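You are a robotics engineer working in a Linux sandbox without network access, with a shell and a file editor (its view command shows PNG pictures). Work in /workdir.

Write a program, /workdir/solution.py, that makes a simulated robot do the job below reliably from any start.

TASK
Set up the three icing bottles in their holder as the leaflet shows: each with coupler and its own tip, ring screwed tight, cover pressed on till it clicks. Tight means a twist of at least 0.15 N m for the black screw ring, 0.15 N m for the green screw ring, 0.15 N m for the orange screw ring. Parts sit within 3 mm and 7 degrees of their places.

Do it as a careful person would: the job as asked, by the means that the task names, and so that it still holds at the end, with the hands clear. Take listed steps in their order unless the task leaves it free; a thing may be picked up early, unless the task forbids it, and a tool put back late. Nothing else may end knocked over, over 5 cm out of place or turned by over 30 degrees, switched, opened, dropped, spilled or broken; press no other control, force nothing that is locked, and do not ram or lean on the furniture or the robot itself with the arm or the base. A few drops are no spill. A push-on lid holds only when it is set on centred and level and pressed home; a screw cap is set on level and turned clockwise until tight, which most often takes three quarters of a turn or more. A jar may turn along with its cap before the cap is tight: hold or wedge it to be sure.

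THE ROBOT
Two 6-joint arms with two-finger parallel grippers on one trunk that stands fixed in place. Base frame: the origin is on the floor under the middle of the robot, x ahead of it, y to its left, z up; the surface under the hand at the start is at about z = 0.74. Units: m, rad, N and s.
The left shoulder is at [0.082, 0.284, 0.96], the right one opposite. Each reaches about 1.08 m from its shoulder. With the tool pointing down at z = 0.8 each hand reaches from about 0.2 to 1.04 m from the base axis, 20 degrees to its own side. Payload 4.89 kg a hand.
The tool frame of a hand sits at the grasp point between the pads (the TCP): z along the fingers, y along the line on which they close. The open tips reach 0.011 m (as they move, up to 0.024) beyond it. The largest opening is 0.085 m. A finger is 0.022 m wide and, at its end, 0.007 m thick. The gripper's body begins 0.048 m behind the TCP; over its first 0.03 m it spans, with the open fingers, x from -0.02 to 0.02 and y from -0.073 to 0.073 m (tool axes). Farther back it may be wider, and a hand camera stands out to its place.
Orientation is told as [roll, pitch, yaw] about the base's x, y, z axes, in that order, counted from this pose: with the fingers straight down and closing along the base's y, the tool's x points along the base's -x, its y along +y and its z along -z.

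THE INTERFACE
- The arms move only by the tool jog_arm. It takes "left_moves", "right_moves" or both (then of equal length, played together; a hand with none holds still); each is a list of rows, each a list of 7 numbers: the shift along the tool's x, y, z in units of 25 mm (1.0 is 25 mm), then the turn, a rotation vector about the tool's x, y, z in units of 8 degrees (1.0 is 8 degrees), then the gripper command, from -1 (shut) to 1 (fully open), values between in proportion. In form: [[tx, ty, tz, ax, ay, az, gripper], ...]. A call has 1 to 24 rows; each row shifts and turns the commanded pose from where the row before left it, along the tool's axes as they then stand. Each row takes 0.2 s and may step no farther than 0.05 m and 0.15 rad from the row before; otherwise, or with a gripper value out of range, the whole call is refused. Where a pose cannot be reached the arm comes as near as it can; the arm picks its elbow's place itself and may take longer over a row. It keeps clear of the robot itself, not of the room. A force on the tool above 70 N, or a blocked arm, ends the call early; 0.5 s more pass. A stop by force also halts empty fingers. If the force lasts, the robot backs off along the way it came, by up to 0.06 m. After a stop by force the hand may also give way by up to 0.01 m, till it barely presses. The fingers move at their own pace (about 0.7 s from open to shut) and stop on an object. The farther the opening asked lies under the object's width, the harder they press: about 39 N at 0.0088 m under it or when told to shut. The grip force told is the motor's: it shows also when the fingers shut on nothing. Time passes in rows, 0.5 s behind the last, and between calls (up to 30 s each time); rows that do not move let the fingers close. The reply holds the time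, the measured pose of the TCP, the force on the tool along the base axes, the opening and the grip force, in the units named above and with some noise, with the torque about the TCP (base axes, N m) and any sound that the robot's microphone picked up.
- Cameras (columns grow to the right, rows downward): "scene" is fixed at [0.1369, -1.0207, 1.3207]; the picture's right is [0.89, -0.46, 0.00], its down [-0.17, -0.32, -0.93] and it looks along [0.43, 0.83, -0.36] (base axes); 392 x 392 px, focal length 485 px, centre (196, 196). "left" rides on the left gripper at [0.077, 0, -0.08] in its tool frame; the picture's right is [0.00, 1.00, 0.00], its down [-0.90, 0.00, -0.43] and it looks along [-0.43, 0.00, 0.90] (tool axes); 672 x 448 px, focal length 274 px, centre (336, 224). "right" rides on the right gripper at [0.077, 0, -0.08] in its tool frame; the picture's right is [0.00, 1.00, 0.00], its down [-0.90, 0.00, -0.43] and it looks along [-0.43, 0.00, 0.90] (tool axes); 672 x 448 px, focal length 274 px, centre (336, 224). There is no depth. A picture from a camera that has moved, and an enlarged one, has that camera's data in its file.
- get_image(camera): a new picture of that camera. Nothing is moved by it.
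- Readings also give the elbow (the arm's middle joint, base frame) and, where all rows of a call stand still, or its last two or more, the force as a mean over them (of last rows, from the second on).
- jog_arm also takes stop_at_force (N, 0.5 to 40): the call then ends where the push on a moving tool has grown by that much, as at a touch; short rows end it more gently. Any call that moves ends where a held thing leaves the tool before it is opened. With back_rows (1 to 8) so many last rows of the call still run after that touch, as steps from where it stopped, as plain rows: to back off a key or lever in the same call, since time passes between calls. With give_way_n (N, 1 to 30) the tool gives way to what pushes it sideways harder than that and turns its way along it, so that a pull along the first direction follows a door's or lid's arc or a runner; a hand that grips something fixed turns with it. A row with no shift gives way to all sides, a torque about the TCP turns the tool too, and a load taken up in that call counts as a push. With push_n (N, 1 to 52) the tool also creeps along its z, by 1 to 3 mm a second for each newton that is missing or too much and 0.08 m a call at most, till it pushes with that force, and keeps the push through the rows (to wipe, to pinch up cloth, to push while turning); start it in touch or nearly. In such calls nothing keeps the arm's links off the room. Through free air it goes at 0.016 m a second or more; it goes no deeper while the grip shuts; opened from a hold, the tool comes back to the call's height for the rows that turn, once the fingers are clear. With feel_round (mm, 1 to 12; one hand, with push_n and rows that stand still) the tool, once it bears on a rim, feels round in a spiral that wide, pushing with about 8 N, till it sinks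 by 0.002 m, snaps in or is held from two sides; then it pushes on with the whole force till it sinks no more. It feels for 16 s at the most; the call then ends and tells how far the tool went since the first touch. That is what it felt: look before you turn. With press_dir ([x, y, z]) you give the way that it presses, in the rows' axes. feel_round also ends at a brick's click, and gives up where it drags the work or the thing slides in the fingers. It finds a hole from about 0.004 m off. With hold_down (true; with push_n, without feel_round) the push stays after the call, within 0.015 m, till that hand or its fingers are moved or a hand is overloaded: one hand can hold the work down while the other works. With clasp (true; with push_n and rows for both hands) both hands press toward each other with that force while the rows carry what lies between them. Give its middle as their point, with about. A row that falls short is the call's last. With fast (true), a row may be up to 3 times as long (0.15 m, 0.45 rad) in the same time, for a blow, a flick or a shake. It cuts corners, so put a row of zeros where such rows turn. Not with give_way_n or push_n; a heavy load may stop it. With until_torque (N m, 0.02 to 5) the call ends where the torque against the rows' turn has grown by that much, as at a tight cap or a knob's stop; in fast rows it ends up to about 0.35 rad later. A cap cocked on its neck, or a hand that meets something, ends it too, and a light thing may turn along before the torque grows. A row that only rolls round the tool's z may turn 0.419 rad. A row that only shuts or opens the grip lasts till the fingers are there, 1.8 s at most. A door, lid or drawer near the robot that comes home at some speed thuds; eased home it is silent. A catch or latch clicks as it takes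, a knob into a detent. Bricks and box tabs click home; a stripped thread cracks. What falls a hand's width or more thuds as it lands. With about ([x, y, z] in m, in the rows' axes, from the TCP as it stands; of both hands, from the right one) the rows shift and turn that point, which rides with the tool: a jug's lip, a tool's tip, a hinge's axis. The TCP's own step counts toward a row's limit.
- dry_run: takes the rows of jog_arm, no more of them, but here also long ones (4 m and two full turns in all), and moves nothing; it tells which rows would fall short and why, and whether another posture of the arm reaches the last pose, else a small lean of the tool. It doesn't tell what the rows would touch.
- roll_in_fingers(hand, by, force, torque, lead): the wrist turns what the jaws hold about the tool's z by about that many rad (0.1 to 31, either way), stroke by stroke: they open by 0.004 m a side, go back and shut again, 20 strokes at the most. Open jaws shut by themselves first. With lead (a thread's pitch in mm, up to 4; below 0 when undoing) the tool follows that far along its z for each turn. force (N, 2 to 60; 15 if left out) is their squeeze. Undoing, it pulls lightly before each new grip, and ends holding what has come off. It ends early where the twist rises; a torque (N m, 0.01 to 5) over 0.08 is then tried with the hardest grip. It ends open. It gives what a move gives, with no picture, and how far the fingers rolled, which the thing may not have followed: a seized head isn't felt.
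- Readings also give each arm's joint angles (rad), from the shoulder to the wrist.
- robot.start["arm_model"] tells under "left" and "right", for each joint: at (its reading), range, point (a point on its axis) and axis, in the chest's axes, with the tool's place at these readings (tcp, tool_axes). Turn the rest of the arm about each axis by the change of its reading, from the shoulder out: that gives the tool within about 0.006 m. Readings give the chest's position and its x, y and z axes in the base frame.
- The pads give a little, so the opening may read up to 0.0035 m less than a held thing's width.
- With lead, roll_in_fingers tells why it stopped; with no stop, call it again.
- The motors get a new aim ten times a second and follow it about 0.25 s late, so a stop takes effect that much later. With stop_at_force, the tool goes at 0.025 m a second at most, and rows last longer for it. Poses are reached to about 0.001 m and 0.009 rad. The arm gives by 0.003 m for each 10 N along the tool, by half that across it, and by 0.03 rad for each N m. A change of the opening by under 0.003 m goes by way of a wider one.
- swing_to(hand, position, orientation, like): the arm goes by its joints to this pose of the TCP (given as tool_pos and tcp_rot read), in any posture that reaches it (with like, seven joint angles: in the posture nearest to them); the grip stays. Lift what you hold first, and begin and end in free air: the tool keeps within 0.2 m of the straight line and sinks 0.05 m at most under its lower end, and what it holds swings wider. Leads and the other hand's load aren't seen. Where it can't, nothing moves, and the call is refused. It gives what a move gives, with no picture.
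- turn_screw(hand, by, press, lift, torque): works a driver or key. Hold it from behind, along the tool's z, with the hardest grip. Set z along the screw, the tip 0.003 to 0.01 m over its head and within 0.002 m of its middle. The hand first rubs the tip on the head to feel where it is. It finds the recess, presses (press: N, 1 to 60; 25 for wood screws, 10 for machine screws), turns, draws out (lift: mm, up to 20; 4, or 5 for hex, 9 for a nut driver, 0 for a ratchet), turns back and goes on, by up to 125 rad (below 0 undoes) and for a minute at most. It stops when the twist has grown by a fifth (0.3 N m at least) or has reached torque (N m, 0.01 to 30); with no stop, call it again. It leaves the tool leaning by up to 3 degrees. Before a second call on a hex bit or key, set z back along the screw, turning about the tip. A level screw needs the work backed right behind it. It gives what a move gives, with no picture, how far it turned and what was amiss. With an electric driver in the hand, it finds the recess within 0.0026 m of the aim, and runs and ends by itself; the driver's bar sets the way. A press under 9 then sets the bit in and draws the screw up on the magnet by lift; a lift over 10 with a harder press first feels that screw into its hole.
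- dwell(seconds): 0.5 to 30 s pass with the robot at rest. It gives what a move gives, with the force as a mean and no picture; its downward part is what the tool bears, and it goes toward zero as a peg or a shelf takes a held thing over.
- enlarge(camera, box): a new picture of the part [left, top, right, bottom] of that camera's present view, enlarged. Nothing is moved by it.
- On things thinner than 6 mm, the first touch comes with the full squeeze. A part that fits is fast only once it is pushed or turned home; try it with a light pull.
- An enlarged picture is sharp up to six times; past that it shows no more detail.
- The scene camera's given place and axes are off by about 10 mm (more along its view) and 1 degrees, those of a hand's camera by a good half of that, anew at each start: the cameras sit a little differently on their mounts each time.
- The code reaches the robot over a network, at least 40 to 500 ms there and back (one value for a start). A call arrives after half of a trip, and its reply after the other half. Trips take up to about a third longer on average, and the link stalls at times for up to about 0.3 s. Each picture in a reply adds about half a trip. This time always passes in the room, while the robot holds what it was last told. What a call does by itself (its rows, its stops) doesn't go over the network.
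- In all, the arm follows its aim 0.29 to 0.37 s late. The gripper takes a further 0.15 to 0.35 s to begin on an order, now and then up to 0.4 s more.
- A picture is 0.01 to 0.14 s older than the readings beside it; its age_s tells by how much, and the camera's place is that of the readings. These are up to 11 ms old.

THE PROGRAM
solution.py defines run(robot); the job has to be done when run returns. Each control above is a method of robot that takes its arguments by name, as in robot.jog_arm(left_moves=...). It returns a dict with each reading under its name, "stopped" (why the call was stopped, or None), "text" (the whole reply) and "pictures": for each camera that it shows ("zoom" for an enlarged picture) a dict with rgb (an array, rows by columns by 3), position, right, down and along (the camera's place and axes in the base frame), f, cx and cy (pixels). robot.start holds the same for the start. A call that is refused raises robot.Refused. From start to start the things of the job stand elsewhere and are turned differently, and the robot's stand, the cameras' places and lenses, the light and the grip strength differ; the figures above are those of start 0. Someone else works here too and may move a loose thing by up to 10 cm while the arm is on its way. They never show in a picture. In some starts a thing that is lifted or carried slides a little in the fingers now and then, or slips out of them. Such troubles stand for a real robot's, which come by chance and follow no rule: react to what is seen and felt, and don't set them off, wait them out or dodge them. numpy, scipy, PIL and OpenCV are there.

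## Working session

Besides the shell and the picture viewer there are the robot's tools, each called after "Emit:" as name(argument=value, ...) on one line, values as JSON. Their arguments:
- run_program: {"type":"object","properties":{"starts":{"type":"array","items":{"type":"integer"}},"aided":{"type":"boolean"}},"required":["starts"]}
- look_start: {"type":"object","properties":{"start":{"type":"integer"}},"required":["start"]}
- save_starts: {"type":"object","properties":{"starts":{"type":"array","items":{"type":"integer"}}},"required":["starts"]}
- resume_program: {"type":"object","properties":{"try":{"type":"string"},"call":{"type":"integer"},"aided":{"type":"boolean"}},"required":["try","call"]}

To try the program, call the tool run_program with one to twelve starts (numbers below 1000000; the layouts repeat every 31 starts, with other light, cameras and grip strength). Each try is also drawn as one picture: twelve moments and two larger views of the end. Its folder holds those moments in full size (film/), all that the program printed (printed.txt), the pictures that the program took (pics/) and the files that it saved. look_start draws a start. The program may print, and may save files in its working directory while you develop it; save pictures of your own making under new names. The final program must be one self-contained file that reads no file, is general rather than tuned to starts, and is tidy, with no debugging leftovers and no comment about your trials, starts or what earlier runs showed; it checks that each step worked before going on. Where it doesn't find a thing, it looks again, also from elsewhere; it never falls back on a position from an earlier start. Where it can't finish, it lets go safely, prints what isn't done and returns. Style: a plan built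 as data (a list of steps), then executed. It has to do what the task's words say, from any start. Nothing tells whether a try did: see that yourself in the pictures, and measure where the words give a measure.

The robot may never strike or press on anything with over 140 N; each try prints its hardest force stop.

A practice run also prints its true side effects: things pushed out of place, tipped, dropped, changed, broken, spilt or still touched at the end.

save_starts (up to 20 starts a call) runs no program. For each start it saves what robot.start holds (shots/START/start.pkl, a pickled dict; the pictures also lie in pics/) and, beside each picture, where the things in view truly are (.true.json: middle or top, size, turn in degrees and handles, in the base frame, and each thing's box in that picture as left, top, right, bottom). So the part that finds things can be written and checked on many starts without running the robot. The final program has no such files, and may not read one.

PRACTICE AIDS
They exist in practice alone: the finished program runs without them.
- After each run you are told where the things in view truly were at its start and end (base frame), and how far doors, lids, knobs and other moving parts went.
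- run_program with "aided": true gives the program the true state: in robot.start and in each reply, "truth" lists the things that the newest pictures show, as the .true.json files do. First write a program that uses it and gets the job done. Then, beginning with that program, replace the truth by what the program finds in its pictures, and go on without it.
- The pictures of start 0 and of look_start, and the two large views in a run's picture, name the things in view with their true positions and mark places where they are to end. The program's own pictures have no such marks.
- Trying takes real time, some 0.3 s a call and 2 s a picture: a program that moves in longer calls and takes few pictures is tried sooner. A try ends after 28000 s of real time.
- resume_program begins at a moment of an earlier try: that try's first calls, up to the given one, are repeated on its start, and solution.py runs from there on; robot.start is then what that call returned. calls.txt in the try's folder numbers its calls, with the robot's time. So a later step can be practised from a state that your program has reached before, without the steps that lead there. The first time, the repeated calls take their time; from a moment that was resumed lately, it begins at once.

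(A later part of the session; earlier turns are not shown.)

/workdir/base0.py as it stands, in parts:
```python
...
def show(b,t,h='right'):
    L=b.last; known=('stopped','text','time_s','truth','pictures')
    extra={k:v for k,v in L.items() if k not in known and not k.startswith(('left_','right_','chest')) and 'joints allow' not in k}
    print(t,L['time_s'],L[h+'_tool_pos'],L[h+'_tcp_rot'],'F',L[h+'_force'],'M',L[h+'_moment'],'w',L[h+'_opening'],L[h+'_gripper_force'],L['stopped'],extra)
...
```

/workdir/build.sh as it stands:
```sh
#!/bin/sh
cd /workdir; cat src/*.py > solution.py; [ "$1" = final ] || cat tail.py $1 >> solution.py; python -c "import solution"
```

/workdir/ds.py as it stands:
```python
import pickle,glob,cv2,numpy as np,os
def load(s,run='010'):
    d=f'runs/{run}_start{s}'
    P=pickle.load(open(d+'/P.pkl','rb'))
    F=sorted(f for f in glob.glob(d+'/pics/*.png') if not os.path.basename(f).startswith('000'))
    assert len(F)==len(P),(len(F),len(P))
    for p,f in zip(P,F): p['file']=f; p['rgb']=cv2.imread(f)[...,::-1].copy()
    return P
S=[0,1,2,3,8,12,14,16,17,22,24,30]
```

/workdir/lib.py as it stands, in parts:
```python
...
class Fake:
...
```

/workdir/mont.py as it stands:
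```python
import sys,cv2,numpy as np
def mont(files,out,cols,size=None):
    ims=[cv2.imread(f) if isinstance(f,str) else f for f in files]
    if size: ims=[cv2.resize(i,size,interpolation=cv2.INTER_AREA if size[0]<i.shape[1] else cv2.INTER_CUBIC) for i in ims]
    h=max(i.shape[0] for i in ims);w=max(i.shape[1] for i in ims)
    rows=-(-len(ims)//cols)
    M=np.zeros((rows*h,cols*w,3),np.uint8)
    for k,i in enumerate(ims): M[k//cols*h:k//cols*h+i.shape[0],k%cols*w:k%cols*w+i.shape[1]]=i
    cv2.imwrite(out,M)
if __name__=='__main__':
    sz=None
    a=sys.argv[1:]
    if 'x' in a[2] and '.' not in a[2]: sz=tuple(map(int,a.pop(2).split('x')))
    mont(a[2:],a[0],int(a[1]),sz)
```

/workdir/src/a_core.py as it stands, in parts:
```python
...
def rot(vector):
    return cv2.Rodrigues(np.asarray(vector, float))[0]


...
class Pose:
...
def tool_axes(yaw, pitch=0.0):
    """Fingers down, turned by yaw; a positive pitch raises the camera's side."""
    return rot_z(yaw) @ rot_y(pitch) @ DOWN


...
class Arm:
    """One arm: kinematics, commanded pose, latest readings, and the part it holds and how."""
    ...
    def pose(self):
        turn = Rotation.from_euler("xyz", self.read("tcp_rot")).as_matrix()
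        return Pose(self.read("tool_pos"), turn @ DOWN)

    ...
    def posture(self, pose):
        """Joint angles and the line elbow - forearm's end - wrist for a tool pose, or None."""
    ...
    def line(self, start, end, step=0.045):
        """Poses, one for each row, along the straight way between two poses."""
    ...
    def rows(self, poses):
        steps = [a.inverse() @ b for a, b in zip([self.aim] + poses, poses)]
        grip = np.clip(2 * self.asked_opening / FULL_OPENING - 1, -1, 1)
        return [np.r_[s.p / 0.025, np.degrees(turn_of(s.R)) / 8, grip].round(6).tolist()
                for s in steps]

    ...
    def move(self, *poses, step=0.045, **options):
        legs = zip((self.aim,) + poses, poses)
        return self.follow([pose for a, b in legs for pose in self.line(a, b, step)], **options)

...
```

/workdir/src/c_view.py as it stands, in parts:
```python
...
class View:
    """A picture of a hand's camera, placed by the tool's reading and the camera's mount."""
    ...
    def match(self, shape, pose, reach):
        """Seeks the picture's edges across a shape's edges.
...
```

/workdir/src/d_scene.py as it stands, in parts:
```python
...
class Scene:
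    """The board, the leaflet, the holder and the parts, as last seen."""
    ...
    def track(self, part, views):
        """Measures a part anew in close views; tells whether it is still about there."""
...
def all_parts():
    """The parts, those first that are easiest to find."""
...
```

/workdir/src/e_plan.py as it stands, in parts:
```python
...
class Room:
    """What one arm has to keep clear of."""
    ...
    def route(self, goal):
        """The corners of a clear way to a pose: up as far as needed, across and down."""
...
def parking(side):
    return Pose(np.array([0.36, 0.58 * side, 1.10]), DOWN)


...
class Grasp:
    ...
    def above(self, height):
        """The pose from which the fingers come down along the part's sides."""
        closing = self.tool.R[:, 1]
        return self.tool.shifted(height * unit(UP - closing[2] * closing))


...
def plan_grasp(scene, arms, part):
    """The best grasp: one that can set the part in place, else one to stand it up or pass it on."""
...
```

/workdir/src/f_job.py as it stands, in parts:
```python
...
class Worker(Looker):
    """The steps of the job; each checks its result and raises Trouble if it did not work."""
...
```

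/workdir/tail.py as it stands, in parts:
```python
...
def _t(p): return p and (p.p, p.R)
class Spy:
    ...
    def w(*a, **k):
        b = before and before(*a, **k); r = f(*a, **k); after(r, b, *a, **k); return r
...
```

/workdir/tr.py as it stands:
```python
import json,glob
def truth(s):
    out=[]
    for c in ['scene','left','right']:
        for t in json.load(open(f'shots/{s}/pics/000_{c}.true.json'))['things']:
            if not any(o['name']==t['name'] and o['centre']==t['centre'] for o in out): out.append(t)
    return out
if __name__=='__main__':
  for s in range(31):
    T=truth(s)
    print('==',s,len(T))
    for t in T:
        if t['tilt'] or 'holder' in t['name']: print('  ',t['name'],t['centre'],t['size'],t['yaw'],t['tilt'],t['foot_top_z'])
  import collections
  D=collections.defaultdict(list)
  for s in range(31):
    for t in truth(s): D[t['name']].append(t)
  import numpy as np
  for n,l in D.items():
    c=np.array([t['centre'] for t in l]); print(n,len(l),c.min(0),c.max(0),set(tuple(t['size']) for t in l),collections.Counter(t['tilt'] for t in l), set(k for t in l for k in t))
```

Emit:
run_program(starts=[29,3,0,10], aided=true)

```text
start 29: the program ran to its end; ended at 1246 s after 559 calls; force stops 0; side effects: none; picture: runs/011_start29/film.png
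truly, at the start (base frame, m): bottle holder middle [0.666, -0.062, 0.768], turned -90.0 degrees; black icing bottle middle [0.878, 0.223, 0.786], turned 78.0 degrees; tip coupler middle [0.611, 0.339, 0.763], turned -96.0 degrees; silver round tip middle [0.547, -0.298, 0.769], turned 123.0 degrees; green icing bottle middle [0.566, 0.097, 0.798], turned 62.0 degrees; tip coupler middle [0.686, 0.367, 0.751], turned -88.0 degrees; gold grass tip middle [0.809, -0.096, 0.765], turned -64.0 degrees; orange icing bottle middle [0.537, 0.268, 0.798], turned -68.0 degrees; tip coupler middle [0.542, -0.096, 0.763], turned -75.0 degrees; pink star tip middle [0.856, -0.116, 0.757], turned 35.0 degrees; black screw ring middle [0.683, -0.238, 0.763], turned 168.0 degrees; black tip cover middle [0.801, -0.455, 0.757], turned 85.0 degrees; green screw ring middle [0.829, -0.306, 0.763], turned 74.0 degrees; green tip cover middle [0.711, -0.362, 0.769], turned -171.0 degrees; orange screw ring middle [0.8, -0.17, 0.763], turned 62.0 degrees; orange tip cover middle [0.621, -0.456, 0.757], turned -85.0 degrees
truly, at the end (base frame, m): bottle holder middle [0.666, -0.062, 0.768], turned -90.0 degrees; black icing bottle middle [0.666, 0.022, 0.806], turned 91.0 degrees; tip coupler middle [0.665, -0.146, 0.855], turned -94.0 degrees; silver round tip middle [0.666, 0.022, 0.871], turned 124.0 degrees; green icing bottle middle [0.666, -0.062, 0.806], turned 91.0 degrees; tip coupler middle [0.665, -0.062, 0.855], turned -177.0 degrees; orange icing bottle middle [0.666, -0.146, 0.806], turned -90.0 degrees; tip coupler middle [0.666, 0.022, 0.855], turned -83.0 degrees; pink star tip middle [0.665, -0.146, 0.871], turned 36.0 degrees; black screw ring middle [0.666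, 0.022, 0.853], turned 96.0 degrees; black tip cover middle [0.666, 0.022, 0.875], turned -10.0 degrees; green screw ring middle [0.666, -0.062, 0.853], turned 64.0 degrees; green tip cover middle [0.666, -0.062, 0.875], turned -172.0 degrees; orange screw ring middle [0.666, -0.146, 0.853], turned 40.0 degrees; orange tip cover middle [0.666, -0.146, 0.875], turned -83.0 degrees

start 3: the program ran to its end; ended at 638 s after 287 calls; force stops 0; side effects: none; picture: runs/011_start3/film.png
truly, at the start (base frame, m): bottle holder middle [0.629, -0.075, 0.768], turned -93.0 degrees; black icing bottle middle [0.507, 0.316, 0.798], turned -128.0 degrees; tip coupler middle [0.663, 0.125, 0.763], turned -156.0 degrees; silver round tip middle [0.394, -0.308, 0.747], turned 86.0 degrees; green icing bottle middle [0.669, 0.381, 0.798], turned 32.0 degrees; tip coupler middle [0.439, -0.015, 0.763], turned 122.0 degrees; gold grass tip middle [0.574, -0.234, 0.765], turned 6.0 degrees; orange icing bottle middle [0.419, 0.126, 0.798], turned 150.0 degrees; tip coupler middle [0.567, 0.218, 0.763], turned 62.0 degrees; pink star tip middle [0.558, -0.415, 0.747], turned 158.0 degrees; black screw ring middle [0.497, -0.06, 0.763], turned 66.0 degrees; black tip cover middle [0.529, -0.301, 0.769], turned 177.0 degrees; green screw ring middle [0.432, -0.18, 0.763], turned 83.0 degrees; green tip cover middle [0.681, -0.4, 0.757], turned 90.0 degrees; orange screw ring middle [0.642, -0.316, 0.763], turned 55.0 degrees; orange tip cover middle [0.497, 0.018, 0.769], turned -49.0 degrees
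truly, at the end (base frame, m): bottle holder middle [0.629, -0.075, 0.768], turned -93.0 degrees; black icing bottle middle [0.634, 0.008, 0.806], turned -92.0 degrees; tip coupler middle [0.626, -0.159, 0.855], turned -161.0 degrees; silver round tip middle [0.394, -0.308, 0.747], turned 86.0 degrees; green icing bottle middle [0.629, -0.075, 0.806], turned -3.0 degrees; tip coupler middle [0.629, -0.075, 0.855], turned 125.0 degrees; gold grass tip middle [0.574, -0.234, 0.765], turned 6.0 degrees; orange icing bottle middle [0.626, -0.159, 0.806], turned 177.0 degrees; tip coupler middle [0.634, 0.008, 0.855], turned 58.0 degrees; pink star tip middle [0.558, -0.415, 0.747], turned 158.0 degrees; black screw ring middle [0.497, -0.06, 0.763], turned 66.0 degrees; black tip cover middle [0.529, -0.301, 0.769], turned 177.0 degrees; green screw ring middle [0.432, -0.18, 0.763], turned 83.0 degrees; green tip cover middle [0.681, -0.4, 0.757], turned 90.0 degrees; orange screw ring middle [0.642, -0.316, 0.763], turned 55.0 degrees; orange tip cover middle [0.497, 0.018, 0.769], turned -49.0 degrees

start 0: the program ran to its end; ended at 790 s after 430 calls; force stops 3, the hardest at 81 N; side effects: ic bottle black is still touched; ic ring black is still touched; picture: runs/011_start0/film.png
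truly, at the start (base frame, m): bottle holder middle [0.758, 0.044, 0.768], turned -88.0 degrees; black icing bottle middle [0.796, 0.518, 0.762], turned -114.0 degrees; tip coupler middle [0.611, -0.056, 0.763], turned 37.0 degrees; silver round tip middle [0.642, -0.246, 0.769], turned 180.0 degrees; green icing bottle middle [0.59, 0.218, 0.798], turned 17.0 degrees; tip coupler middle [0.72, 0.351, 0.763], turned 85.0 degrees; gold grass tip middle [0.82, -0.306, 0.765], turned -97.0 degrees; orange icing bottle middle [0.797, 0.355, 0.798], turned 110.0 degrees; tip coupler middle [0.885, 0.097, 0.763], turned -179.0 degrees; pink star tip middle [0.75, -0.246, 0.769], turned -21.0 degrees; black screw ring middle [0.609, -0.194, 0.763], turned 157.0 degrees; black tip cover middle [0.548, -0.172, 0.757], turned 45.0 degrees; green screw ring middle [0.707, -0.327, 0.763], turned -161.0 degrees; green tip cover middle [0.953, -0.088, 0.757], turned -14.0 degrees; orange screw ring middle [0.591, 0.01, 0.763], turned 61.0 degrees; orange tip cover middle [0.87, -0.321, 0.769], turned 119.0 degrees
truly, at the end (base frame, m): bottle holder middle [0.758, 0.044, 0.768], turned -88.0 degrees; black icing bottle middle [0.618, 0.133, 0.798], turned 0.0 degrees; tip coupler middle [0.758, 0.044, 0.855], turned 28.0 degrees; silver round tip middle [0.618, 0.133, 0.863], turned 128.0 degrees; green icing bottle middle [0.758, 0.044, 0.806], turned 2.0 degrees; gold grass tip middle [0.758, 0.044, 0.867], turned -25.0 degrees; orange icing bottle middle [0.762, -0.04, 0.806], turned 92.0 degrees; tip coupler middle [0.762, -0.039, 0.855], turned 101.0 degrees; pink star tip middle [0.762, -0.039, 0.871], turned -18.0 degrees; black screw ring middle [0.618, 0.133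, 0.852], turned 164.0 degrees; black tip cover middle [0.548, -0.172, 0.757], turned 45.0 degrees; green screw ring middle [0.707, -0.327, 0.763], turned -161.0 degrees; green tip cover middle [0.953, -0.088, 0.757], turned -14.0 degrees; orange screw ring middle [0.591, 0.01, 0.763], turned 61.0 degrees; orange tip cover middle [0.87, -0.321, 0.769], turned 119.0 degrees; icing board middle [0.73, 0.058, 0.746], turned -90.0 degrees

start 10: the program ran to its end; ended at 1494 s after 631 calls; force stops 0; side effects: none; picture: runs/011_start10/film.png
truly, at the start (base frame, m): bottle holder middle [0.691, 0.083, 0.768], turned 98.0 degrees; black icing bottle middle [0.589, 0.107, 0.798], turned 100.0 degrees; tip coupler middle [0.865, 0.233, 0.763], turned 160.0 degrees; silver round tip middle [0.816, -0.476, 0.769], turned -5.0 degrees; green icing bottle middle [0.871, -0.039, 0.798], turned 139.0 degrees; tip coupler middle [0.666, 0.274, 0.763], turned -49.0 degrees; gold grass tip middle [0.609, -0.137, 0.765], turned -92.0 degrees; orange icing bottle middle [0.715, 0.364, 0.762], turned -162.0 degrees; tip coupler middle [0.794, -0.062, 0.763], turned 81.0 degrees; pink star tip middle [0.592, -0.047, 0.769], turned -16.0 degrees; black screw ring middle [0.832, -0.196, 0.763], turned 161.0 degrees; black tip cover middle [0.693, -0.424, 0.769], turned -16.0 degrees; green screw ring middle [0.907, -0.277, 0.758], turned 49.0 degrees; green tip cover middle [0.594, -0.21, 0.769], turned -85.0 degrees; orange screw ring middle [0.578, -0.363, 0.763], turned -151.0 degrees; orange tip cover middle [0.979, -0.36, 0.753], turned -76.0 degrees
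truly, at the end (base frame, m): bottle holder middle [0.691, 0.083, 0.768], turned 98.0 degrees; black icing bottle middle [0.702, 0.0, 0.806], turned 97.0 degrees; tip coupler middle [0.691, 0.083, 0.855], turned 160.0 degrees; green icing bottle middle [0.691, 0.083, 0.806], turned -172.0 degrees; tip coupler middle [0.68, 0.166, 0.855], turned -43.0 degrees; orange icing bottle middle [0.681, 0.166, 0.806], turned -171.0 degrees; tip coupler middle [0.702, 0.0, 0.855], turned 77.0 degrees; pink star tip middle [0.681, 0.166, 0.871], turned -26.0 degrees; black screw ring middle [0.702, 0.0, 0.853], turned 153.0 degrees; black tip cover middle [0.702, 0.0, 0.875], turned -16.0 degrees; green screw ring middle [0.691, 0.083, 0.853], turned 20.0 degrees; green tip cover middle [0.691, 0.083, 0.875], turned -88.0 degrees; orange screw ring middle [0.681, 0.166, 0.853], turned -88.0 degrees; orange tip cover middle [0.681, 0.166, 0.875], turned -156.0 degrees
```

```bash
cd /workdir; grep -v '^\.' runs/011_start29/o.txt | cut -c1-190 | awk '/fit the black bottle|find the|coupler for the black|silver|black ring|black cover/{p=1} /^#.*(green|gold)/{p=0} p'; grep -v '^[.tg-] ' runs/011_start29/o.txt | cut -c1-190
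```

```text
# c0 p0 0s find the holder and the parts real 0 cpu 1
t c47 p21 82s cal 18 [73.0 0.3 -81.7] [666.0 -62.0 783.8] -90.24 [0.92 0.65]
t c78 p36 140s cal 18 [77.0 4.6 -75.3] [665.9 -62.0 783.8] -90.28 [0.93 0.71]
t c78 p36 140s find 36 31cpu []
# c78 p36 140s fit the black bottle real 223 cpu 43
t c83 p38 183s track black bottle True 2 0.77 0.80 [877.7 222.7 740.0] t0.0 d[-0.4 0.0 -0.0]   TRUE black icing  [0.3 0.3 0.0] t0
g c83 p38 183s grasp black bottle left direct=True lean0 hold0 open60 [877.7 222.7 806.1]
t c85 p39 188s still True 0.78  TRUE black icing  [0.3 0.3 0.0] t0
t c91 p40 199s holder True [0.95 0.86] [-0.13 -0.27 0.0] 0.01
t c92 p41 199s held black bottle 0.85 0.86 d[-0.08 0.06 0.0] ax[-0.3 0.0 -57.3]  TRUE black icing  [0.2 0.2 0.2] t0
- c98 p41 210s jog_arm l {'push_n': 4} [665.7 21.7 833.1] F[-0.5 0.2 -0.8] M[-0.01 0.01 0.02] w44.5   
- c99 p41 213s jog_arm l {'push_n': 4} [665.6 21.6 826.6] F[0.5 1.0 3.1] M[-0.02 0.05 -0.04] w44.5   
t c105 p43 221s track black bottle True 2 0.77 0.79 [666.2 21.9 760.0] t0.0 d[0.0 0.1 -0.0] seat[0.0 0.1 -0.0]  TRUE black icing  [-0.2 0.1 -0.0] t0
# c158 p57 315s fit the coupler for the black bottle real 389 cpu 53
t c164 p59 330s track coupler for t True 2 0.88 0.92 [541.5 -95.9 752.0] t0.0 d[-0.3 0.0 0.0]   TRUE tip coupler [0.5 -0.1 -0.5] t0
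g c164 p59 330s grasp coupler for t right direct=True lean0 hold0 open43 [541.5 -95.9 781.8]
t c166 p60 334s still True 0.94  TRUE tip coupler [0.5 -0.1 -0.5] t0
t c175 p61 348s holder True [0.95 0.33] [-0.03 -0.33 -0.0] -0.02
t c176 p62 348s track black bottle True 1 0.86 0.87 [665.9 21.6 760.0] t0.0 d[-0.5 -0.2 -0.0] seat[-0.4 -0.1 -0.0]  TRUE black icing  [0.1 0.4 -0.0] t0
t c177 p63 348s held coupler for t 0.91 0.92 d[0.02 -0.27 0.0] ax[0.2 -0.0 -57.3]  TRUE tip coupler [0.6 0.3 -0.4] t1
- c180 p63 355s jog_arm r {'push_n': 4} [666.1 21.7 875.2] F[-0.2 -1.2 2.7] M[0.01 0.01 0.02] w26.6   
t c186 p65 363s track coupler for t True 2 0.82 0.84 [665.7 21.7 844.0] t0.0 d[-0.2 0.1 -0.0] seat[-0.2 0.1 -0.0]  TRUE tip coupler [0.3 0.3 -0.5] t0
# c243 p81 459s fit the silver round tip real 512 cpu 59
t c249 p83 473s track silver round  True 2 0.84 0.84 [546.8 -298.2 752.0] t0.0 d[-0.0 -0.1 -0.0]   TRUE silver round [0.2 0.2 -0.0] t0
g c249 p83 473s grasp silver round  right direct=True lean0 hold-0 open37 [546.8 -298.2 778.9]
t c251 p84 477s still True 0.90  TRUE silver round [0.2 0.2 -0.0] t0
t c257 p85 489s holder True [0.95 0.32] [-0.63 0.07 -0.0] -0.05
t c258 p86 489s track coupler for t True 1 0.89 0.89 [665.7 21.8 844.0] t0.0 d[0.4 -0.3 -0.0] seat[0.2 -0.2 -0.0]  TRUE tip coupler [0.3 0.2 -0.5] t0
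t c259 p87 489s held silver round  0.85 0.92 d[0.24 -0.16 0.0] ax[0.1 -0.0 -57.3]  TRUE silver round [0.4 0.2 -0.3] t0
- c262 p87 497s jog_arm r {'push_n': 4} [665.7 22.1 881.5] F[-0.6 1.3 4.4] M[-0.01 0.01 -0.01] w18.2   
t c268 p89 505s track silver round  True 2 0.86 0.88 [665.5 21.8 854.6] t0.0 d[-0.2 0.0 0.0] seat[-0.2 0.0 0.0]  TRUE silver round [0.5 0.2 -0.6] t0
# c318 p105 583s fit the black ring real 633 cpu 65
t c322 p107 590s track black ring True 2 0.85 0.86 [682.5 -238.2 752.0] t0.0 d[-0.2 -0.1 0.0]   TRUE black screw  [0.5 0.2 -0.0] t0
g c322 p107 590s grasp black ring right direct=True lean0 hold0 open53 [682.5 -238.2 778.1]
t c324 p108 595s still True 0.84  TRUE black screw  [0.5 0.2 -0.0] t0
t c330 p109 607s holder True [0.94 0.31] [0.15 -0.12 -0.0] -0.05
t c331 p110 607s track black bottle True 1 0.89 0.85 [666.2 21.8 760.0] t0.0 d[0.6 0.0 -0.0] seat[0.2 -0.1 -0.0]  TRUE black icing  [-0.2 0.2 -0.0] t0
t c332 p111 607s held black ring 0.86 0.86 d[0.31 -0.14 0.0] ax[-0.3 -0.0 -57.3]  TRUE black screw  [1.1 0.5 -0.6] t0
- c338 p111 618s jog_arm r {'push_n': 4} [666.0 22.1 875.4] F[-0.5 1.0 4.4] M[-0.05 0.05 0.01] w36.4   
t c344 p113 626s track black ring True 2 0.72 0.83 [665.5 22.4 850.0] t0.5 d[-0.8 0.7 1.0] seat[-0.8 0.7 1.0]  TRUE black screw  [0.5 -0.4 -1.0] t0
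# c344 p113 626s screw the black ring tight real 673 cpu 68
t c346 p114 629s holder True [0.94 0.32] [-0.34 -0.01 -0.0] -0.02
- c349 p114 666s roll_in_fingers r {'by': 8} [666.4 22.4 869.2] F[-0.4 -0.1 -0.2] M[0.0 0.04 -0.02] w54.7 7.994  
- c355 p114 706s roll_in_fingers r {'by': 8} [666.6 21.6 868.8] F[0.4 -0.1 -0.3] M[0.0 0.03 0.02] w54.3 7.994  
! c360 p114 740s roll_in_fingers r {'by': 8} [666.9 22.2 871.4] F[-0.6 0.1 -0.4] M[0.01 0.01 0.02] w55.3 3.211  the twist at the wrist rose to the torque asked for
t c366 p116 748s track black ring True 2 0.84 0.83 [666.1 21.6 842.0] t0.0 d[0.1 -0.1 0.0] seat[0.1 -0.1 -7.0]  TRUE black screw  [0.9 0.4 -0.0] t0
# c461 p138 1072s fit the black cover real 1213 cpu 74
t c465 p140 1080s track black cover True 2 0.84 0.86 [800.8 -455.1 740.0] t0.0 d[-0.0 0.2 0.0]   TRUE black tip co [0.2 0.1 -1.0] t0
g c465 p140 1080s grasp black cover right direct=True lean0 hold0 open46 [800.8 -455.1 766.7]
t c467 p141 1087s still True 0.87  TRUE black tip co [0.2 0.1 -1.0] t0
t c473 p142 1099s holder True [0.95 0.32] [-0.29 -0.39 0.0] -0.09
t c474 p143 1099s track black ring True 1 0.87 0.87 [666.0 21.7 842.0] t0.0 d[-0.4 0.1 0.0] seat[-0.3 0.0 -7.0]  TRUE black screw  [1.0 0.3 -0.0] t0
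t c475 p144 1099s held black cover 0.87 0.88 d[-0.05 -0.08 -0.0] ax[-0.2 0.0 -57.3]  TRUE black tip co [0.5 0.5 -0.8] t0
! c481 p144 1110s jog_arm r {'push_n': 4} [666.1 22.0 884.6] F[0.2 -1.1 3.1] M[0.01 -0.01 0.03] w30.6  snap 
t c487 p146 1118s track black cover True 2 0.82 0.85 [666.0 21.7 858.0] t0.0 d[-0.0 0.1 0.0] seat[-0.0 0.1 0.0]  TRUE black tip co [-0.0 0.3 -1.0] t0
# c0 p0 0s find the holder and the parts real 0 cpu 1
# c78 p36 140s fit the black bottle real 223 cpu 43
# c105 p43 221s fit the green bottle real 292 cpu 46
# c128 p50 263s fit the orange bottle real 337 cpu 50
# c158 p57 315s fit the coupler for the black bottle real 389 cpu 53
# c186 p65 363s fit the coupler for the green bottle real 428 cpu 55
# c214 p73 414s fit the coupler for the orange bottle real 471 cpu 57
# c243 p81 459s fit the silver round tip real 512 cpu 59
# c268 p89 505s fit the gold grass tip real 555 cpu 61
# c295 p97 545s fit the pink star tip real 599 cpu 63
# c318 p105 583s fit the black ring real 633 cpu 65
# c344 p113 626s screw the black ring tight real 673 cpu 68
! c360 p114 740s roll_in_fingers r {'by': 8} [666.9 22.2 871.4] F[-0.6 0.1 -0.4] M[0.01 0.01 0.02] w55.3 3.211  the twist at the wrist rose to the torque asked for
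# c366 p116 748s fit the green ring real 815 cpu 68
# c392 p124 790s screw the green ring tight real 861 cpu 70
! c409 p125 905s roll_in_fingers r {'by': 8} [666.0 -62.4 871.2] F[0.3 0.7 -0.9] M[-0.01 0.0 0.01] w55.4 3.211  the twist at the wrist rose to the torque asked for
# c415 p127 913s fit the orange ring real 1026 cpu 71
# c438 p135 950s screw the orange ring tight real 1065 cpu 73
! c455 p136 1064s roll_in_fingers r {'by': 8} [665.1 -146.3 871.1] F[-0.7 -0.6 0.7] M[0.01 0.02 0.02] w54.1 2.932  the twist at the wrist rose to the torque asked for
# c461 p138 1072s fit the black cover real 1213 cpu 74
! c481 p144 1110s jog_arm r {'push_n': 4} [666.1 22.0 884.6] F[0.2 -1.1 3.1] M[0.01 -0.01 0.03] w30.6  snap 
# c487 p146 1118s fit the green cover real 1253 cpu 77
! c506 p152 1152s jog_arm r {'push_n': 4} [665.5 -61.9 884.6] F[0.1 -0.2 4.9] M[-0.04 -0.03 -0.01] w30.3  snap 
# c512 p154 1160s fit the orange cover real 1292 cpu 80
fit the orange cover: the orange cover has moved
! c552 p170 1233s jog_arm r {'push_n': 4} [667.9 -146.2 884.4] F[-0.1 0.9 4.6] M[-0.04 -0.12 -0.01] w30.5  snap 
# c558 p172 1241s take the hands away real 1381 cpu 90
All three bottles are set up.
# c559 p172 1246s end real 1383
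```

View /workdir/runs/011_start29/film.png

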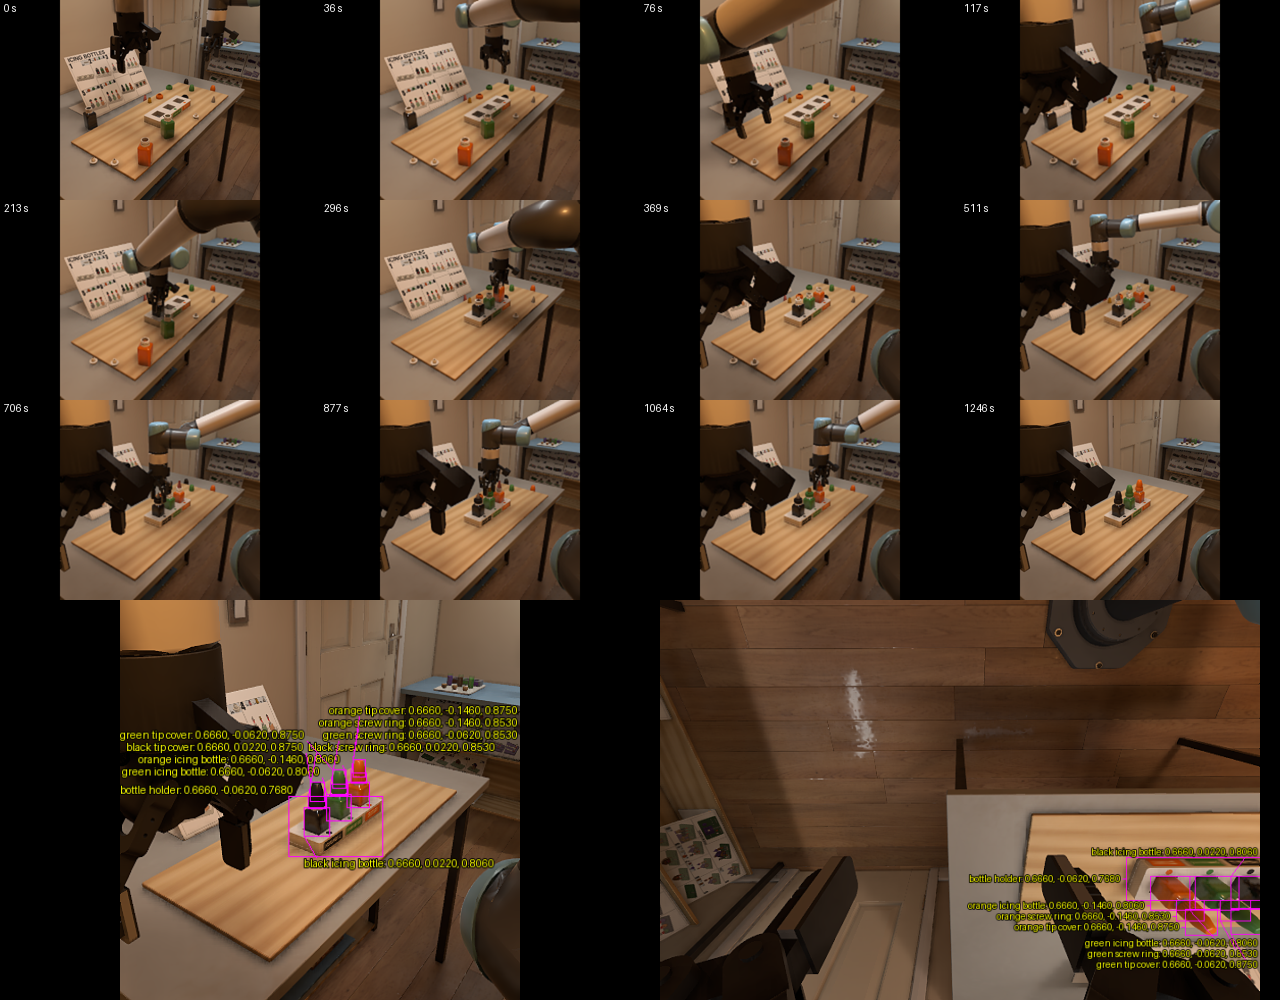

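```bash
cd /workdir && cat > show.sh <<'E'
#!/bin/bash
# show.sh run from to [all]
awk -v a="$2" -v b="$3" '{if(match($2,/^c[0-9]+$/)) c=substr($2,2)+0; if(c>=a&&c<=b)print}' runs/$1/o.txt | ( [ -n "$4" ] && cat || grep -v '^\.' ) | sed "s/jog_arm //; s/stop_at_force/saf/; s/'//g" | cut -c1-${W:-200}
E
cat > tro.sh <<'E'
#!/bin/bash
for d in runs/$1_start*; do echo "== $d $(tail -1 $d/o.txt)"; awk '{if(match($2,/^c[0-9]+$/)) c=$2} !/^[.tg#-] /&&!/snap $|rose to the torque/{ if(/^Not done/&&nd++)next; print (/^!/?"":c), $0} /feel_round/{print}' $d/o.txt | sed "s/jog_arm //; s/stop_at_force/saf/; s/'//g; s/ M\[[^]]*\]//" | cut -c1-${W:-150} | head -${2:-14}; done
E
chmod +x show.sh tro.sh; ./tro.sh 011 30
```

```text
== runs/011_start0 # c430 p134 790s end real 953
c274 fit the silver round tip: the silver round tip has moved
- c387 p124 693s r {push_n: 4, feel_round: 3} [761.0 129.7 875.9] F[-1.4 -0.4 3.7] w37.2   
c393 fit the black ring: the black ring does not sit right
 ! c420 p132 762s l {push_n: 4, feel_round: 3} [760.6 133.1 898.4] F[-0.9 -1.0 -0.2] w36.1   stopped in row 12 (left hand): it sank and bears again, o
! c420 p132 762s l {push_n: 4, feel_round: 3} [760.6 133.1 898.4] F[-0.9 -1.0 -0.2] w36.1   stopped in row 12 (left hand): it sank and bears again, or
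c423 fit the black ring: the black bottle is not clear
 ! c424 p134 769s l {} [610.3 132.2 846.4] F[-0.1 -0.3 -1.7] w35.6   stopped in row 11 (left hand): the held thing left the tool; the commanded pose i
c424 fit the black ring: the arm was stopped on its way
 ! c425 p134 772s l {} [610.3 132.7 844.8] F[-1.5 0.7 1.6] w35.8   stopped in row 8 (left hand): the force on the tool passed its limit at 70 N (the r
c425 fit the black ring: the arm was stopped on its way
c426 fit the black ring: the arm was stopped on its way
c427 fit the black ring: the arm was stopped on its way
 ! c428 p134 783s l {} [611.9 131.3 843.7] F[-0.1 1.2 7.5] w36.1   stopped in row 8 (left hand): the force on the tool passed its limit at 81 N (the r
c428 take the hands away: the arm was stopped on its way
c429 take the hands away: the arm was stopped on its way
 ! c430 p134 790s l {} [612.6 133.0 843.9] F[0.1 0.7 6.4] w36.1   stopped in row 8 (left hand): the force on the tool passed its limit at 72 N (the re
c430 take the hands away: the arm was stopped on its way
c430 Not done: fit the black ring
== runs/011_start10 # c631 p187 1493s end real 1600
c295 fit the gold grass tip: the gold grass tip has moved
- c434 p138 948s r {push_n: 4, feel_round: 3} [692.9 79.7 876.2] F[-1.1 2.2 4.4] w37.0   
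c512 screw the orange ring tight: the orange ring has not gone down its thread
c526 screw the orange ring tight: the orange ring has not gone down its thread
c631 All three bottles are set up.
== runs/011_start29 # c559 p172 1246s end real 1383
c518 fit the orange cover: the orange cover has moved
c559 All three bottles are set up.
== runs/011_start3 # c287 p93 638s end real 633
c249 fit the silver round tip: the arm was stopped on its way
c256 fit the silver round tip: the arm was stopped on its way
c263 fit the silver round tip: the arm was stopped on its way
c271 fit the silver round tip: the arm was stopped on its way
c278 fit the silver round tip: the arm was stopped on its way
c286 fit the silver round tip: the arm was stopped on its way
c287 Not done: fit the silver round tip
```

```bash
cd /workdir && W=260 ./show.sh 011_start0 366 424; echo; ./show.sh 011_start3 243 250 a; echo; ./show.sh 011_start10 420 441;  ./show.sh 011_start10 486 540
```

```text
t c366 p118 644s track pink star tip True 2 0.78 0.77 [762.1 -39.3 854.6] t0.0 d[0.1 -0.3 0.0] seat[0.1 -0.3 0.0]  TRUE pink star ti [-0.1 0.3 -0.6] t0
# c366 p118 644s fit the black ring real 716 cpu 84
t c370 p120 650s track black ring True 2 0.82 0.82 [608.7 -193.9 752.0] t0.0 d[-0.4 -0.0 -0.0]   TRUE black screw  [0.3 -0.1 0.0] t0
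g c370 p120 650s grasp black ring right direct=True lean0 hold-0 open53 [608.7 -193.9 778.1]
t c372 p121 654s still True 0.83  TRUE black screw  [0.3 -0.1 0.0] t0
t c378 p122 666s holder True [0.82 0.32] [-0.19 0.15 0.0] -0.09
t c379 p123 666s track black bottle True 1 0.72 0.93 [754.3 128.2 756.9] t2.1 d[-0.4 0.1 -3.1] seat[-0.4 0.3 -3.1]  TRUE black icing  [-1.0 -0.2 3.1] t0
t c380 p124 666s held black ring 0.79 0.80 d[-0.44 0.16 -0.0] ax[-0.0 0.0 -57.3]  TRUE black screw  [0.4 0.2 0.3] t0
- c386 p124 676s r {push_n: 4} [757.2 127.6 880.2] F[-0.8 -0.4 3.3] M[0.02 0.01 0.02] w37.2   
- c387 p124 693s r {push_n: 4, feel_round: 3} [761.0 129.7 875.9] F[-1.4 -0.4 3.7] M[-0.03 0.04 -0.03] w37.2   
t c393 p126 700s track black ring True 2 0.77 0.80 [755.0 128.2 849.0] t0.0 d[-2.7 0.0 0.0] seat[-2.7 0.0 0.0]  TRUE black screw  [0.0 -0.2 0.0] t0
fit the black ring: the black ring does not sit right
t c399 p128 715s track black ring True 2 0.78 0.83 [754.8 128.2 849.0] t0.0 d[-0.1 -0.1 0.0]   TRUE black screw  [0.2 -0.2 0.0] t0
g c399 p128 715s grasp black ring left direct=True lean0 hold0 open53 [754.8 128.2 875.1]
t c401 p129 719s still True 0.84  TRUE black screw  [0.2 -0.2 0.0] t0
t c409 p130 730s holder True [0.89 0.32] [0.41 -0.31 -0.0] 0.04
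t c410 p131 730s track black bottle True 1 0.49 0.38 [754.4 126.6 756.9] t2.1 d[-0.3 -1.2 -0.0] seat[-0.7 -1.0 -3.1]  TRUE black icing  [0.9 2.5 69.1] t0
t c411 p132 730s held black ring 0.65 0.67 d[-0.09 -0.11 -0.0] ax[0.1 -0.0 -57.3]  TRUE black screw  [-0.7 -0.3 0.3] t0
- c417 p132 740s l {push_n: 4} [758.1 127.4 896.4] F[1.0 2.4 2.0] M[0.23 0.01 -0.14] w36.5   
- c418 p132 743s l {push_n: 4} [758.1 127.4 896.4] F[-0.5 2.5 1.7] M[0.17 0.01 -0.14] w36.5   
- c419 p132 746s l {push_n: 4} [758.0 127.3 896.4] F[1.1 2.0 3.3] M[0.18 0.04 -0.14] w36.5   
! c420 p132 762s l {push_n: 4, feel_round: 3} [760.6 133.1 898.4] F[-0.9 -1.0 -0.2] M[0.0 -0.02 -0.05] w36.1   stopped in row 12 (left hand): it sank and bears again, or is held from two sides; the commanded pose is now the measured one
t c422 p133 764s holder True [0.89 0.32] [-0.15 -0.25 -0.0] 0.07
t c423 p134 764s track black bottle False 1 0.37 0.31 [754.2 126.4 756.9] t2.1 d[0.0 0.0 0.0] seat[-0.7 -1.0 -3.1]  TRUE black icing  [-1.8 0.7 68.1] t4
fit the black ring: the black bottle is not clear
! c424 p134 769s l {} [610.3 132.2 846.4] F[-0.1 -0.3 -1.7] M[0.03 -0.05 0.01] w35.6   stopped in row 11 (left hand): the held thing left the tool; the commanded pose is now the measured one
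fit the black ring: the arm was stopped on its way

. c243 p81 494s l {} [361.9 580.9 1092.3] F[-0.1 0.6 -0.4] M[0.04 -0.03 -0.03] w84.9   
. c244 p81 498s r {} [387.8 -362.4 882.0] F[0.7 0.1 0.1] M[0.01 0.06 0.0] w84.8   
. c246 p82 501s r {} [387.7 -252.3 881.3] F[0.4 -0.4 0.1] M[0.06 -0.03 -0.02] w84.8   
t c247 p83 501s track silver round  True 2 0.67 0.69 [411.1 -306.7 751.5] t107.0 d[0.6 0.2 -0.0]   TRUE silver round [-0.9 -0.5 0.5] t108
g c247 p83 501s grasp silver round  left direct=False lean62 hold-45 open37 [387.0 -307.9 762.8]
. c248 p83 507s r {} [360.5 -580.5 1096.1] F[0.6 -0.5 0.5] M[-0.01 0.03 -0.01] w84.8   
. c249 p83 513s l {} [381.5 -111.6 1098.4] F[-0.3 0.3 0.0] M[0.03 0.01 -0.01] w38.1   
fit the silver round tip: the arm was stopped on its way
. c250 p83 519s l {} [361.4 579.6 1094.8] F[1.0 0.9 -0.3] M[0.01 0.01 0.01] w38.1   

t c420 p134 906s track green ring True 2 0.59 0.84 [726.0 -135.4 752.1] t0.3 d[-1.4 1.1 -2.0]   TRUE green screw  [-0.0 0.5 -0.1] t0
g c420 p134 906s grasp green ring right direct=True lean0 hold-0 open53 [726.0 -135.5 778.2]
t c422 p135 910s still True 0.87  TRUE green screw  [-0.0 0.5 -0.1] t0
t c428 p136 922s holder True [0.98 0.17] [0.14 -0.06 -0.0] 0.00
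t c429 p137 922s track green bottle True 1 0.88 0.92 [691.0 83.0 760.0] t0.0 d[0.6 -0.1 -0.0] seat[0.2 -0.3 -0.0]  TRUE green icing  [0.0 0.0 0.0] t0
t c430 p138 922s held green ring 0.85 0.87 d[0.4 -0.15 0.0] ax[0.1 0.0 -57.3]  TRUE green screw  [0.4 0.4 -0.8] t1
- c433 p138 931s r {push_n: 4} [691.5 83.4 876.9] F[-1.1 -0.7 5.5] M[-0.04 0.06 0.0] w37.0   
- c434 p138 948s r {push_n: 4, feel_round: 3} [692.9 79.7 876.2] F[-1.1 2.2 4.4] M[0.17 0.01 -0.02] w37.0   
t c440 p140 957s track green ring True 2 0.82 0.87 [690.4 82.4 849.0] t0.0 d[-0.6 -0.5 0.0] seat[-0.6 -0.5 0.0]  TRUE green screw  [0.6 0.6 0.0] t0
# c440 p140 957s screw the green ring tight real 1067 cpu 92
- c486 p149 1123s r {push_n: 4} [681.7 166.0 876.0] F[-1.5 -0.5 3.0] M[0.05 0.03 0.0] w36.1   
t c492 p151 1132s track orange ring True 2 0.81 0.80 [680.2 165.5 849.0] t0.0 d[-1.3 -0.5 0.0] seat[-1.3 -0.5 0.0]  TRUE orange screw [-0.2 0.5 0.0] t0
# c492 p151 1132s screw the orange ring tight real 1250 cpu 94
t c494 p152 1135s holder True [0.98 0.21] [0.1 -0.43 -0.0] -0.03
- c500 p152 1175s roll_in_fingers r {by: 8} [680.8 167.1 869.5] F[-0.2 -0.3 -1.0] M[0.01 0.0 0.03] w54.4 7.994  
- c503 p152 1211s roll_in_fingers r {by: 8} [680.2 166.2 869.1] F[0.5 0.2 -0.4] M[0.06 0.01 0.03] w54.8 7.994  
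! c506 p152 1243s roll_in_fingers r {by: 8} [680.2 166.8 871.4] F[0.1 0.3 -0.3] M[0.04 0.03 0.0] w55.3 3.054  the twist at the wrist rose to the torque asked for
t c512 p154 1252s track orange ring True 2 0.78 0.79 [679.6 166.2 842.0] t0.0 d[-2.1 0.7 -0.0] seat[-2.1 0.7 -7.0]  TRUE orange screw [0.4 -0.2 0.0] t0
screw the orange ring tight: the orange ring has not gone down its thread
t c514 p155 1256s holder True [0.98 0.21] [0.07 0.37 -0.0] -0.00
! c520 p155 1278s roll_in_fingers r {by: 8} [680.9 165.3 872.4] F[-0.1 -0.1 0.0] M[-0.03 0.01 -0.02] w55.4 0.262  the twist at the wrist rose to the torque asked for
t c526 p157 1286s track orange ring True 2 0.83 0.83 [679.3 165.6 842.0] t0.0 d[-2.5 -0.3 0.0] seat[-2.5 -0.3 -7.0]  TRUE orange screw [0.7 0.4 0.0] t0
screw the orange ring tight: the orange ring has not gone down its thread
t c528 p158 1290s holder True [0.98 0.21] [0.11 0.03 -0.0] -0.03
! c531 p158 1309s roll_in_fingers r {by: 8} [681.8 166.0 871.9] F[0.1 -0.2 -0.6] M[0.02 -0.04 -0.02] w55.5 0.122  the twist at the wrist rose to the torque asked for
t c537 p160 1317s track orange ring True 2 0.80 0.81 [679.8 166.5 842.0] t0.0 d[-2.1 0.6 -0.0] seat[-2.1 0.6 -7.0]  TRUE orange screw [0.2 -0.5 0.0] t0
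# c537 p160 1317s fit the black cover real 1442 cpu 96
```

```bash
cd /workdir && cat >> lib.py <<'E'
def unpickle(f):
    out=[]
    with open(f,'rb') as h:
        while True:
            try: out.append(pickle.load(h))
            except EOFError: return out
_p=lambda t:t and Pose(*t)
class Run:
    def __init__(s,name):
        s.d='runs/'+name; s.k=int(name.split('start')[1]); s.M={m['pic']:m for m in unpickle(s.d+'/meta.pkl')}
        s.F=sorted(f for f in glob.glob(s.d+'/pics/*.png') if not os.path.basename(f).startswith('000'))
    def worker(s,n):
        st=s.M[n]['state']; sc=Scene(all_parts()); w=Worker(Fake(s.k%31),sc)
        sc.board,sc.leaflet,sc.holder=st['board'],_p(st['leaflet']),_p(st['holder'])
        for p,(q,se) in zip(sc.parts,st['parts']): p.pose,p.seated=_p(q),se
        for a,(m,l,h,aim,o) in zip(w.arms,st['arms']):
            a.mount,a.hold,a.aim,a.asked_opening=_p(m),_p(h),_p(aim),o; a.load=l and next(p for p in sc.parts if p.name==l)
        w.arm=w.arms[s.M[n]['hand']=='right']; w.part=next((p for p in sc.parts if p.name==s.M[n]['part']),None)
        return w
    def view(s,n):
        m=s.M[n]; mount=_p(s.M[max(s.M)]['state']['arms'][m['hand']=='right'][0])
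        return View(dict(rgb=cv2.imread(s.F[n-1])[...,::-1].copy(),f=m['f'],cx=m['c'][0],cy=m['c'][1]),_p(m['tool']),mount,m['w'])
E
cat > t.py <<'E'
from lib import *
r=Run('011_start3'); print(len(r.F),len(r.M)); w=r.worker(83); sc=w.scene; p=w.part
sc.track(p,[r.view(82),r.view(83)]); g=plan_grasp(sc,w.arms,p); a=g.arm; a.asked_opening=g.opening
print(a.name,g.tool.R,a.aim.p); C=Room(sc,a).route(g.above(.05)); ps=[x for c in C for x in (c,c)]
L=[q for x,y in zip([a.aim]+ps,ps) for q in a.line(x,y)]
for i,q in enumerate(L):
    if i%4==3: print(i,q.p*1e3,a.posture(q)[0])
print(a.limits)
E
python t.py; sed -n 249,250p runs/011_start3/calls.txt | cut -c1-400
```

```text
93 93
left [[ 0.47  0.05  0.88]
 [ 0.02 -1.    0.04]
 [ 0.88 -0.   -0.47]] [0.36 0.58 1.1 ]
3 [ 362.16  508.97 1100.  ] [-0.78 -0.57  0.    2.1   1.59  1.51 -1.02]
7 [ 366.47  366.91 1100.  ] [-0.34 -0.71  0.    2.21  1.75  1.5  -1.07]
11 [ 370.78  224.85 1100.  ] [ 0.28 -0.56  0.    2.23  2.09  1.71 -0.98]
15 [ 375.1    82.79 1100.  ] [ 0.74 -0.24  0.    2.12  2.33  1.99 -1.09]
19 [ 379.41  -59.27 1100.  ] [ 1.01  0.1   0.    1.88  2.43  2.23 -1.38]
23 [ 383.72 -201.33 1100.  ] [ 1.16  0.43  0.    1.53  2.42  2.44 -1.77]
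27 [ 386.96 -307.87 1100.  ] [ 1.24  0.7   0.    1.18  2.36  2.58 -2.13]
31 [ 386.96 -307.87  935.89] [ 1.24  0.88  0.    1.31  2.67  2.58 -2.13]
35 [ 386.96 -307.87  812.81] [ 1.24  1.08  0.    1.3   2.86  2.58 -2.13]
[[-2.97  2.97]
 [-1.66  1.95]
 [ 0.    0.  ]
 [ 0.03  2.86]
 [-1.15  4.76]
 [-2.97  2.97]
 [-3.05  3.05]]
249 512.8 s jog_arm
250 518.6 s jog_arm
```

```bash
cd /workdir && cat > x_dry.py <<'E'
def _run(robot):
    rng=np.random.default_rng(0); A=[Arm(robot,n) for n in ('left','right')]
    for a in A: a.move(parking(a.side),parking(a.side)); print(a.pose.p); a.move(parking(a.side)); print(a.pose.p)
    out=[]
    while len(out)<500:
        a=A[len(out)%2]; w=rng.uniform(0,6.28)
        g=Pose(rng.uniform([.33,-.45,.77],[.62,.6,1.1])*[1,a.side,1],rot(rng.uniform(0,1.15)*np.array([np.cos(w),np.sin(w),0]))@tool_axes(rng.uniform(-3,3)))
        ps=a.line(a.aim,g)
        if not all(a.posture(p) for p in ps): continue
        ps=ps[::-3][::-1]
        r=robot.dry_run(**{a.name+'_moves':a.rows(ps)}); r.pop('pictures',0); r.pop('truth',0)
        out.append((a.name,[_t(p) for p in ps],r))
    pickle.dump(out,open('dry.pkl','wb'))
E
./build.sh x_dry.py
```

```text
(no output)
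```

Emit:
run_program(starts=[3], aided=true)

```text
start 3: the program ran to its end; ended at 136 s after 504 calls; force stops 0; side effects: none; picture: runs/012_start3/film.png
truly, at the start (base frame, m): bottle holder middle [0.629, -0.075, 0.768], turned -93.0 degrees; black icing bottle middle [0.507, 0.316, 0.798], turned -128.0 degrees; tip coupler middle [0.663, 0.125, 0.763], turned -156.0 degrees; silver round tip middle [0.394, -0.308, 0.747], turned 86.0 degrees; green icing bottle middle [0.669, 0.381, 0.798], turned 32.0 degrees; tip coupler middle [0.439, -0.015, 0.763], turned 122.0 degrees; gold grass tip middle [0.574, -0.234, 0.765], turned 6.0 degrees; orange icing bottle middle [0.419, 0.126, 0.798], turned 150.0 degrees; tip coupler middle [0.567, 0.218, 0.763], turned 62.0 degrees; pink star tip middle [0.558, -0.415, 0.747], turned 158.0 degrees; black screw ring middle [0.497, -0.06, 0.763], turned 66.0 degrees; black tip cover middle [0.529, -0.301, 0.769], turned 177.0 degrees; green screw ring middle [0.432, -0.18, 0.763], turned 83.0 degrees; green tip cover middle [0.681, -0.4, 0.757], turned 90.0 degrees; orange screw ring middle [0.642, -0.316, 0.763], turned 55.0 degrees; orange tip cover middle [0.497, 0.018, 0.769], turned -49.0 degrees
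truly, at the end (base frame, m): bottle holder middle [0.629, -0.075, 0.768], turned -93.0 degrees; black icing bottle middle [0.507, 0.316, 0.798], turned -128.0 degrees; tip coupler middle [0.663, 0.125, 0.763], turned -156.0 degrees; silver round tip middle [0.394, -0.308, 0.747], turned 86.0 degrees; green icing bottle middle [0.669, 0.381, 0.798], turned 32.0 degrees; tip coupler middle [0.439, -0.015, 0.763], turned 122.0 degrees; gold grass tip middle [0.574, -0.234, 0.765], turned 6.0 degrees; orange icing bottle middle [0.419, 0.126, 0.798], turned 150.0 degrees; tip coupler middle [0.567, 0.218, 0.763], turned 62.0 degrees; pink star tip middle [0.558, -0.415, 0.747], turned 158.0 degrees; black screw ring middle [0.497, -0.06, 0.763], turned 66.0 degrees; black tip cover middle [0.529, -0.301, 0.769], turned 177.0 degrees; green screw ring middle [0.432, -0.18, 0.763], turned 83.0 degrees; green tip cover middle [0.681, -0.4, 0.757], turned 90.0 degrees; orange screw ring middle [0.642, -0.316, 0.763], turned 55.0 degrees; orange tip cover middle [0.497, 0.018, 0.769], turned -49.0 degrees
```

```bash
cd /workdir && cut -c1-150 runs/012_start3/o.txt | head; cat > t.py <<'E'
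from lib import *
import collections,re
D=pickle.load(open('runs/012_start3/dry.pkl','rb'))
print(D[0][2])
c=collections.Counter(re.sub(r'[-\d.]+','#',d[2]['text'])[:230] for d in D)
for k,v in c.most_common(12): print(v,k)
E
python t.py
```

```text
. c1 p0 3s jog_arm l {} [358.8 580.4 1102.6] F[-0.6 0.2 -0.8] M[-0.08 0.02 0.01] w85.2   
[0.3588 0.5804 1.1026]
. c2 p0 4s jog_arm l {} [358.8 580.6 1102.7] F[0.4 -0.2 -0.1] M[-0.02 -0.04 -0.01] w85.2   
[0.3588 0.5806 1.1027]
. c3 p0 7s jog_arm r {} [358.9 -581.3 1099.8] F[-0.8 0.1 0.1] M[0.0 -0.01 -0.03] w85.2   
[ 0.3589 -0.5813  1.0998]
. c4 p0 8s jog_arm r {} [359.0 -581.3 1099.8] F[0.3 0.1 -0.3] M[-0.02 -0.02 -0.01] w85.2   
[ 0.359  -0.5813  1.0998]
# c504 p0 8s end real 138
{'stopped': None, 'text': 'left hand would fall short: row 10 (row 10: the arm would meet the other arm; short by 0.032 m and 0.122 rad; no clear posture reaches the last pose from here; it does with the tool turned by [-0.157, -0.209, 0.017] rad about the base axes)', 'left hand would fall short': 'row 10 (row 10: the arm would meet the other arm; short by 0.032 m and 0.122 rad; no clear posture reaches the last pose from here; it does with the tool turned by [-0.157, -0.209, 0.017] rad about the base axes)'}
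492 every row is in reach
3 left hand would fall short: row # (row #: the arm would meet the other arm; short by # m and # rad; no clear posture reaches the last pose from here; it does with the tool turned by [#, #, #] rad about the base axes)
2 left hand would fall short: row # (row #: the arm would meet the robot's body; short by # m and # rad; no clear posture reaches the last pose from here; it does with the tool turned by [#, #, #] rad about the base axes)
1 right hand would fall short: row # (row #: the arm would meet the robot's body; short by # m and # rad; no clear posture reaches the last pose from here; it does with the tool turned by [#, #, #] rad about the base axes)
1 right hand would fall short: row #, # (row #: the arm would meet the other arm; short by # m and # rad; no clear posture reaches the last pose from here)
1 left hand would fall short: row #, # (row #: the arm would meet the robot's body; short by # m and # rad; no clear posture reaches the last pose from here; it does with the tool turned by [#, #, #] rad about the base axes)
```

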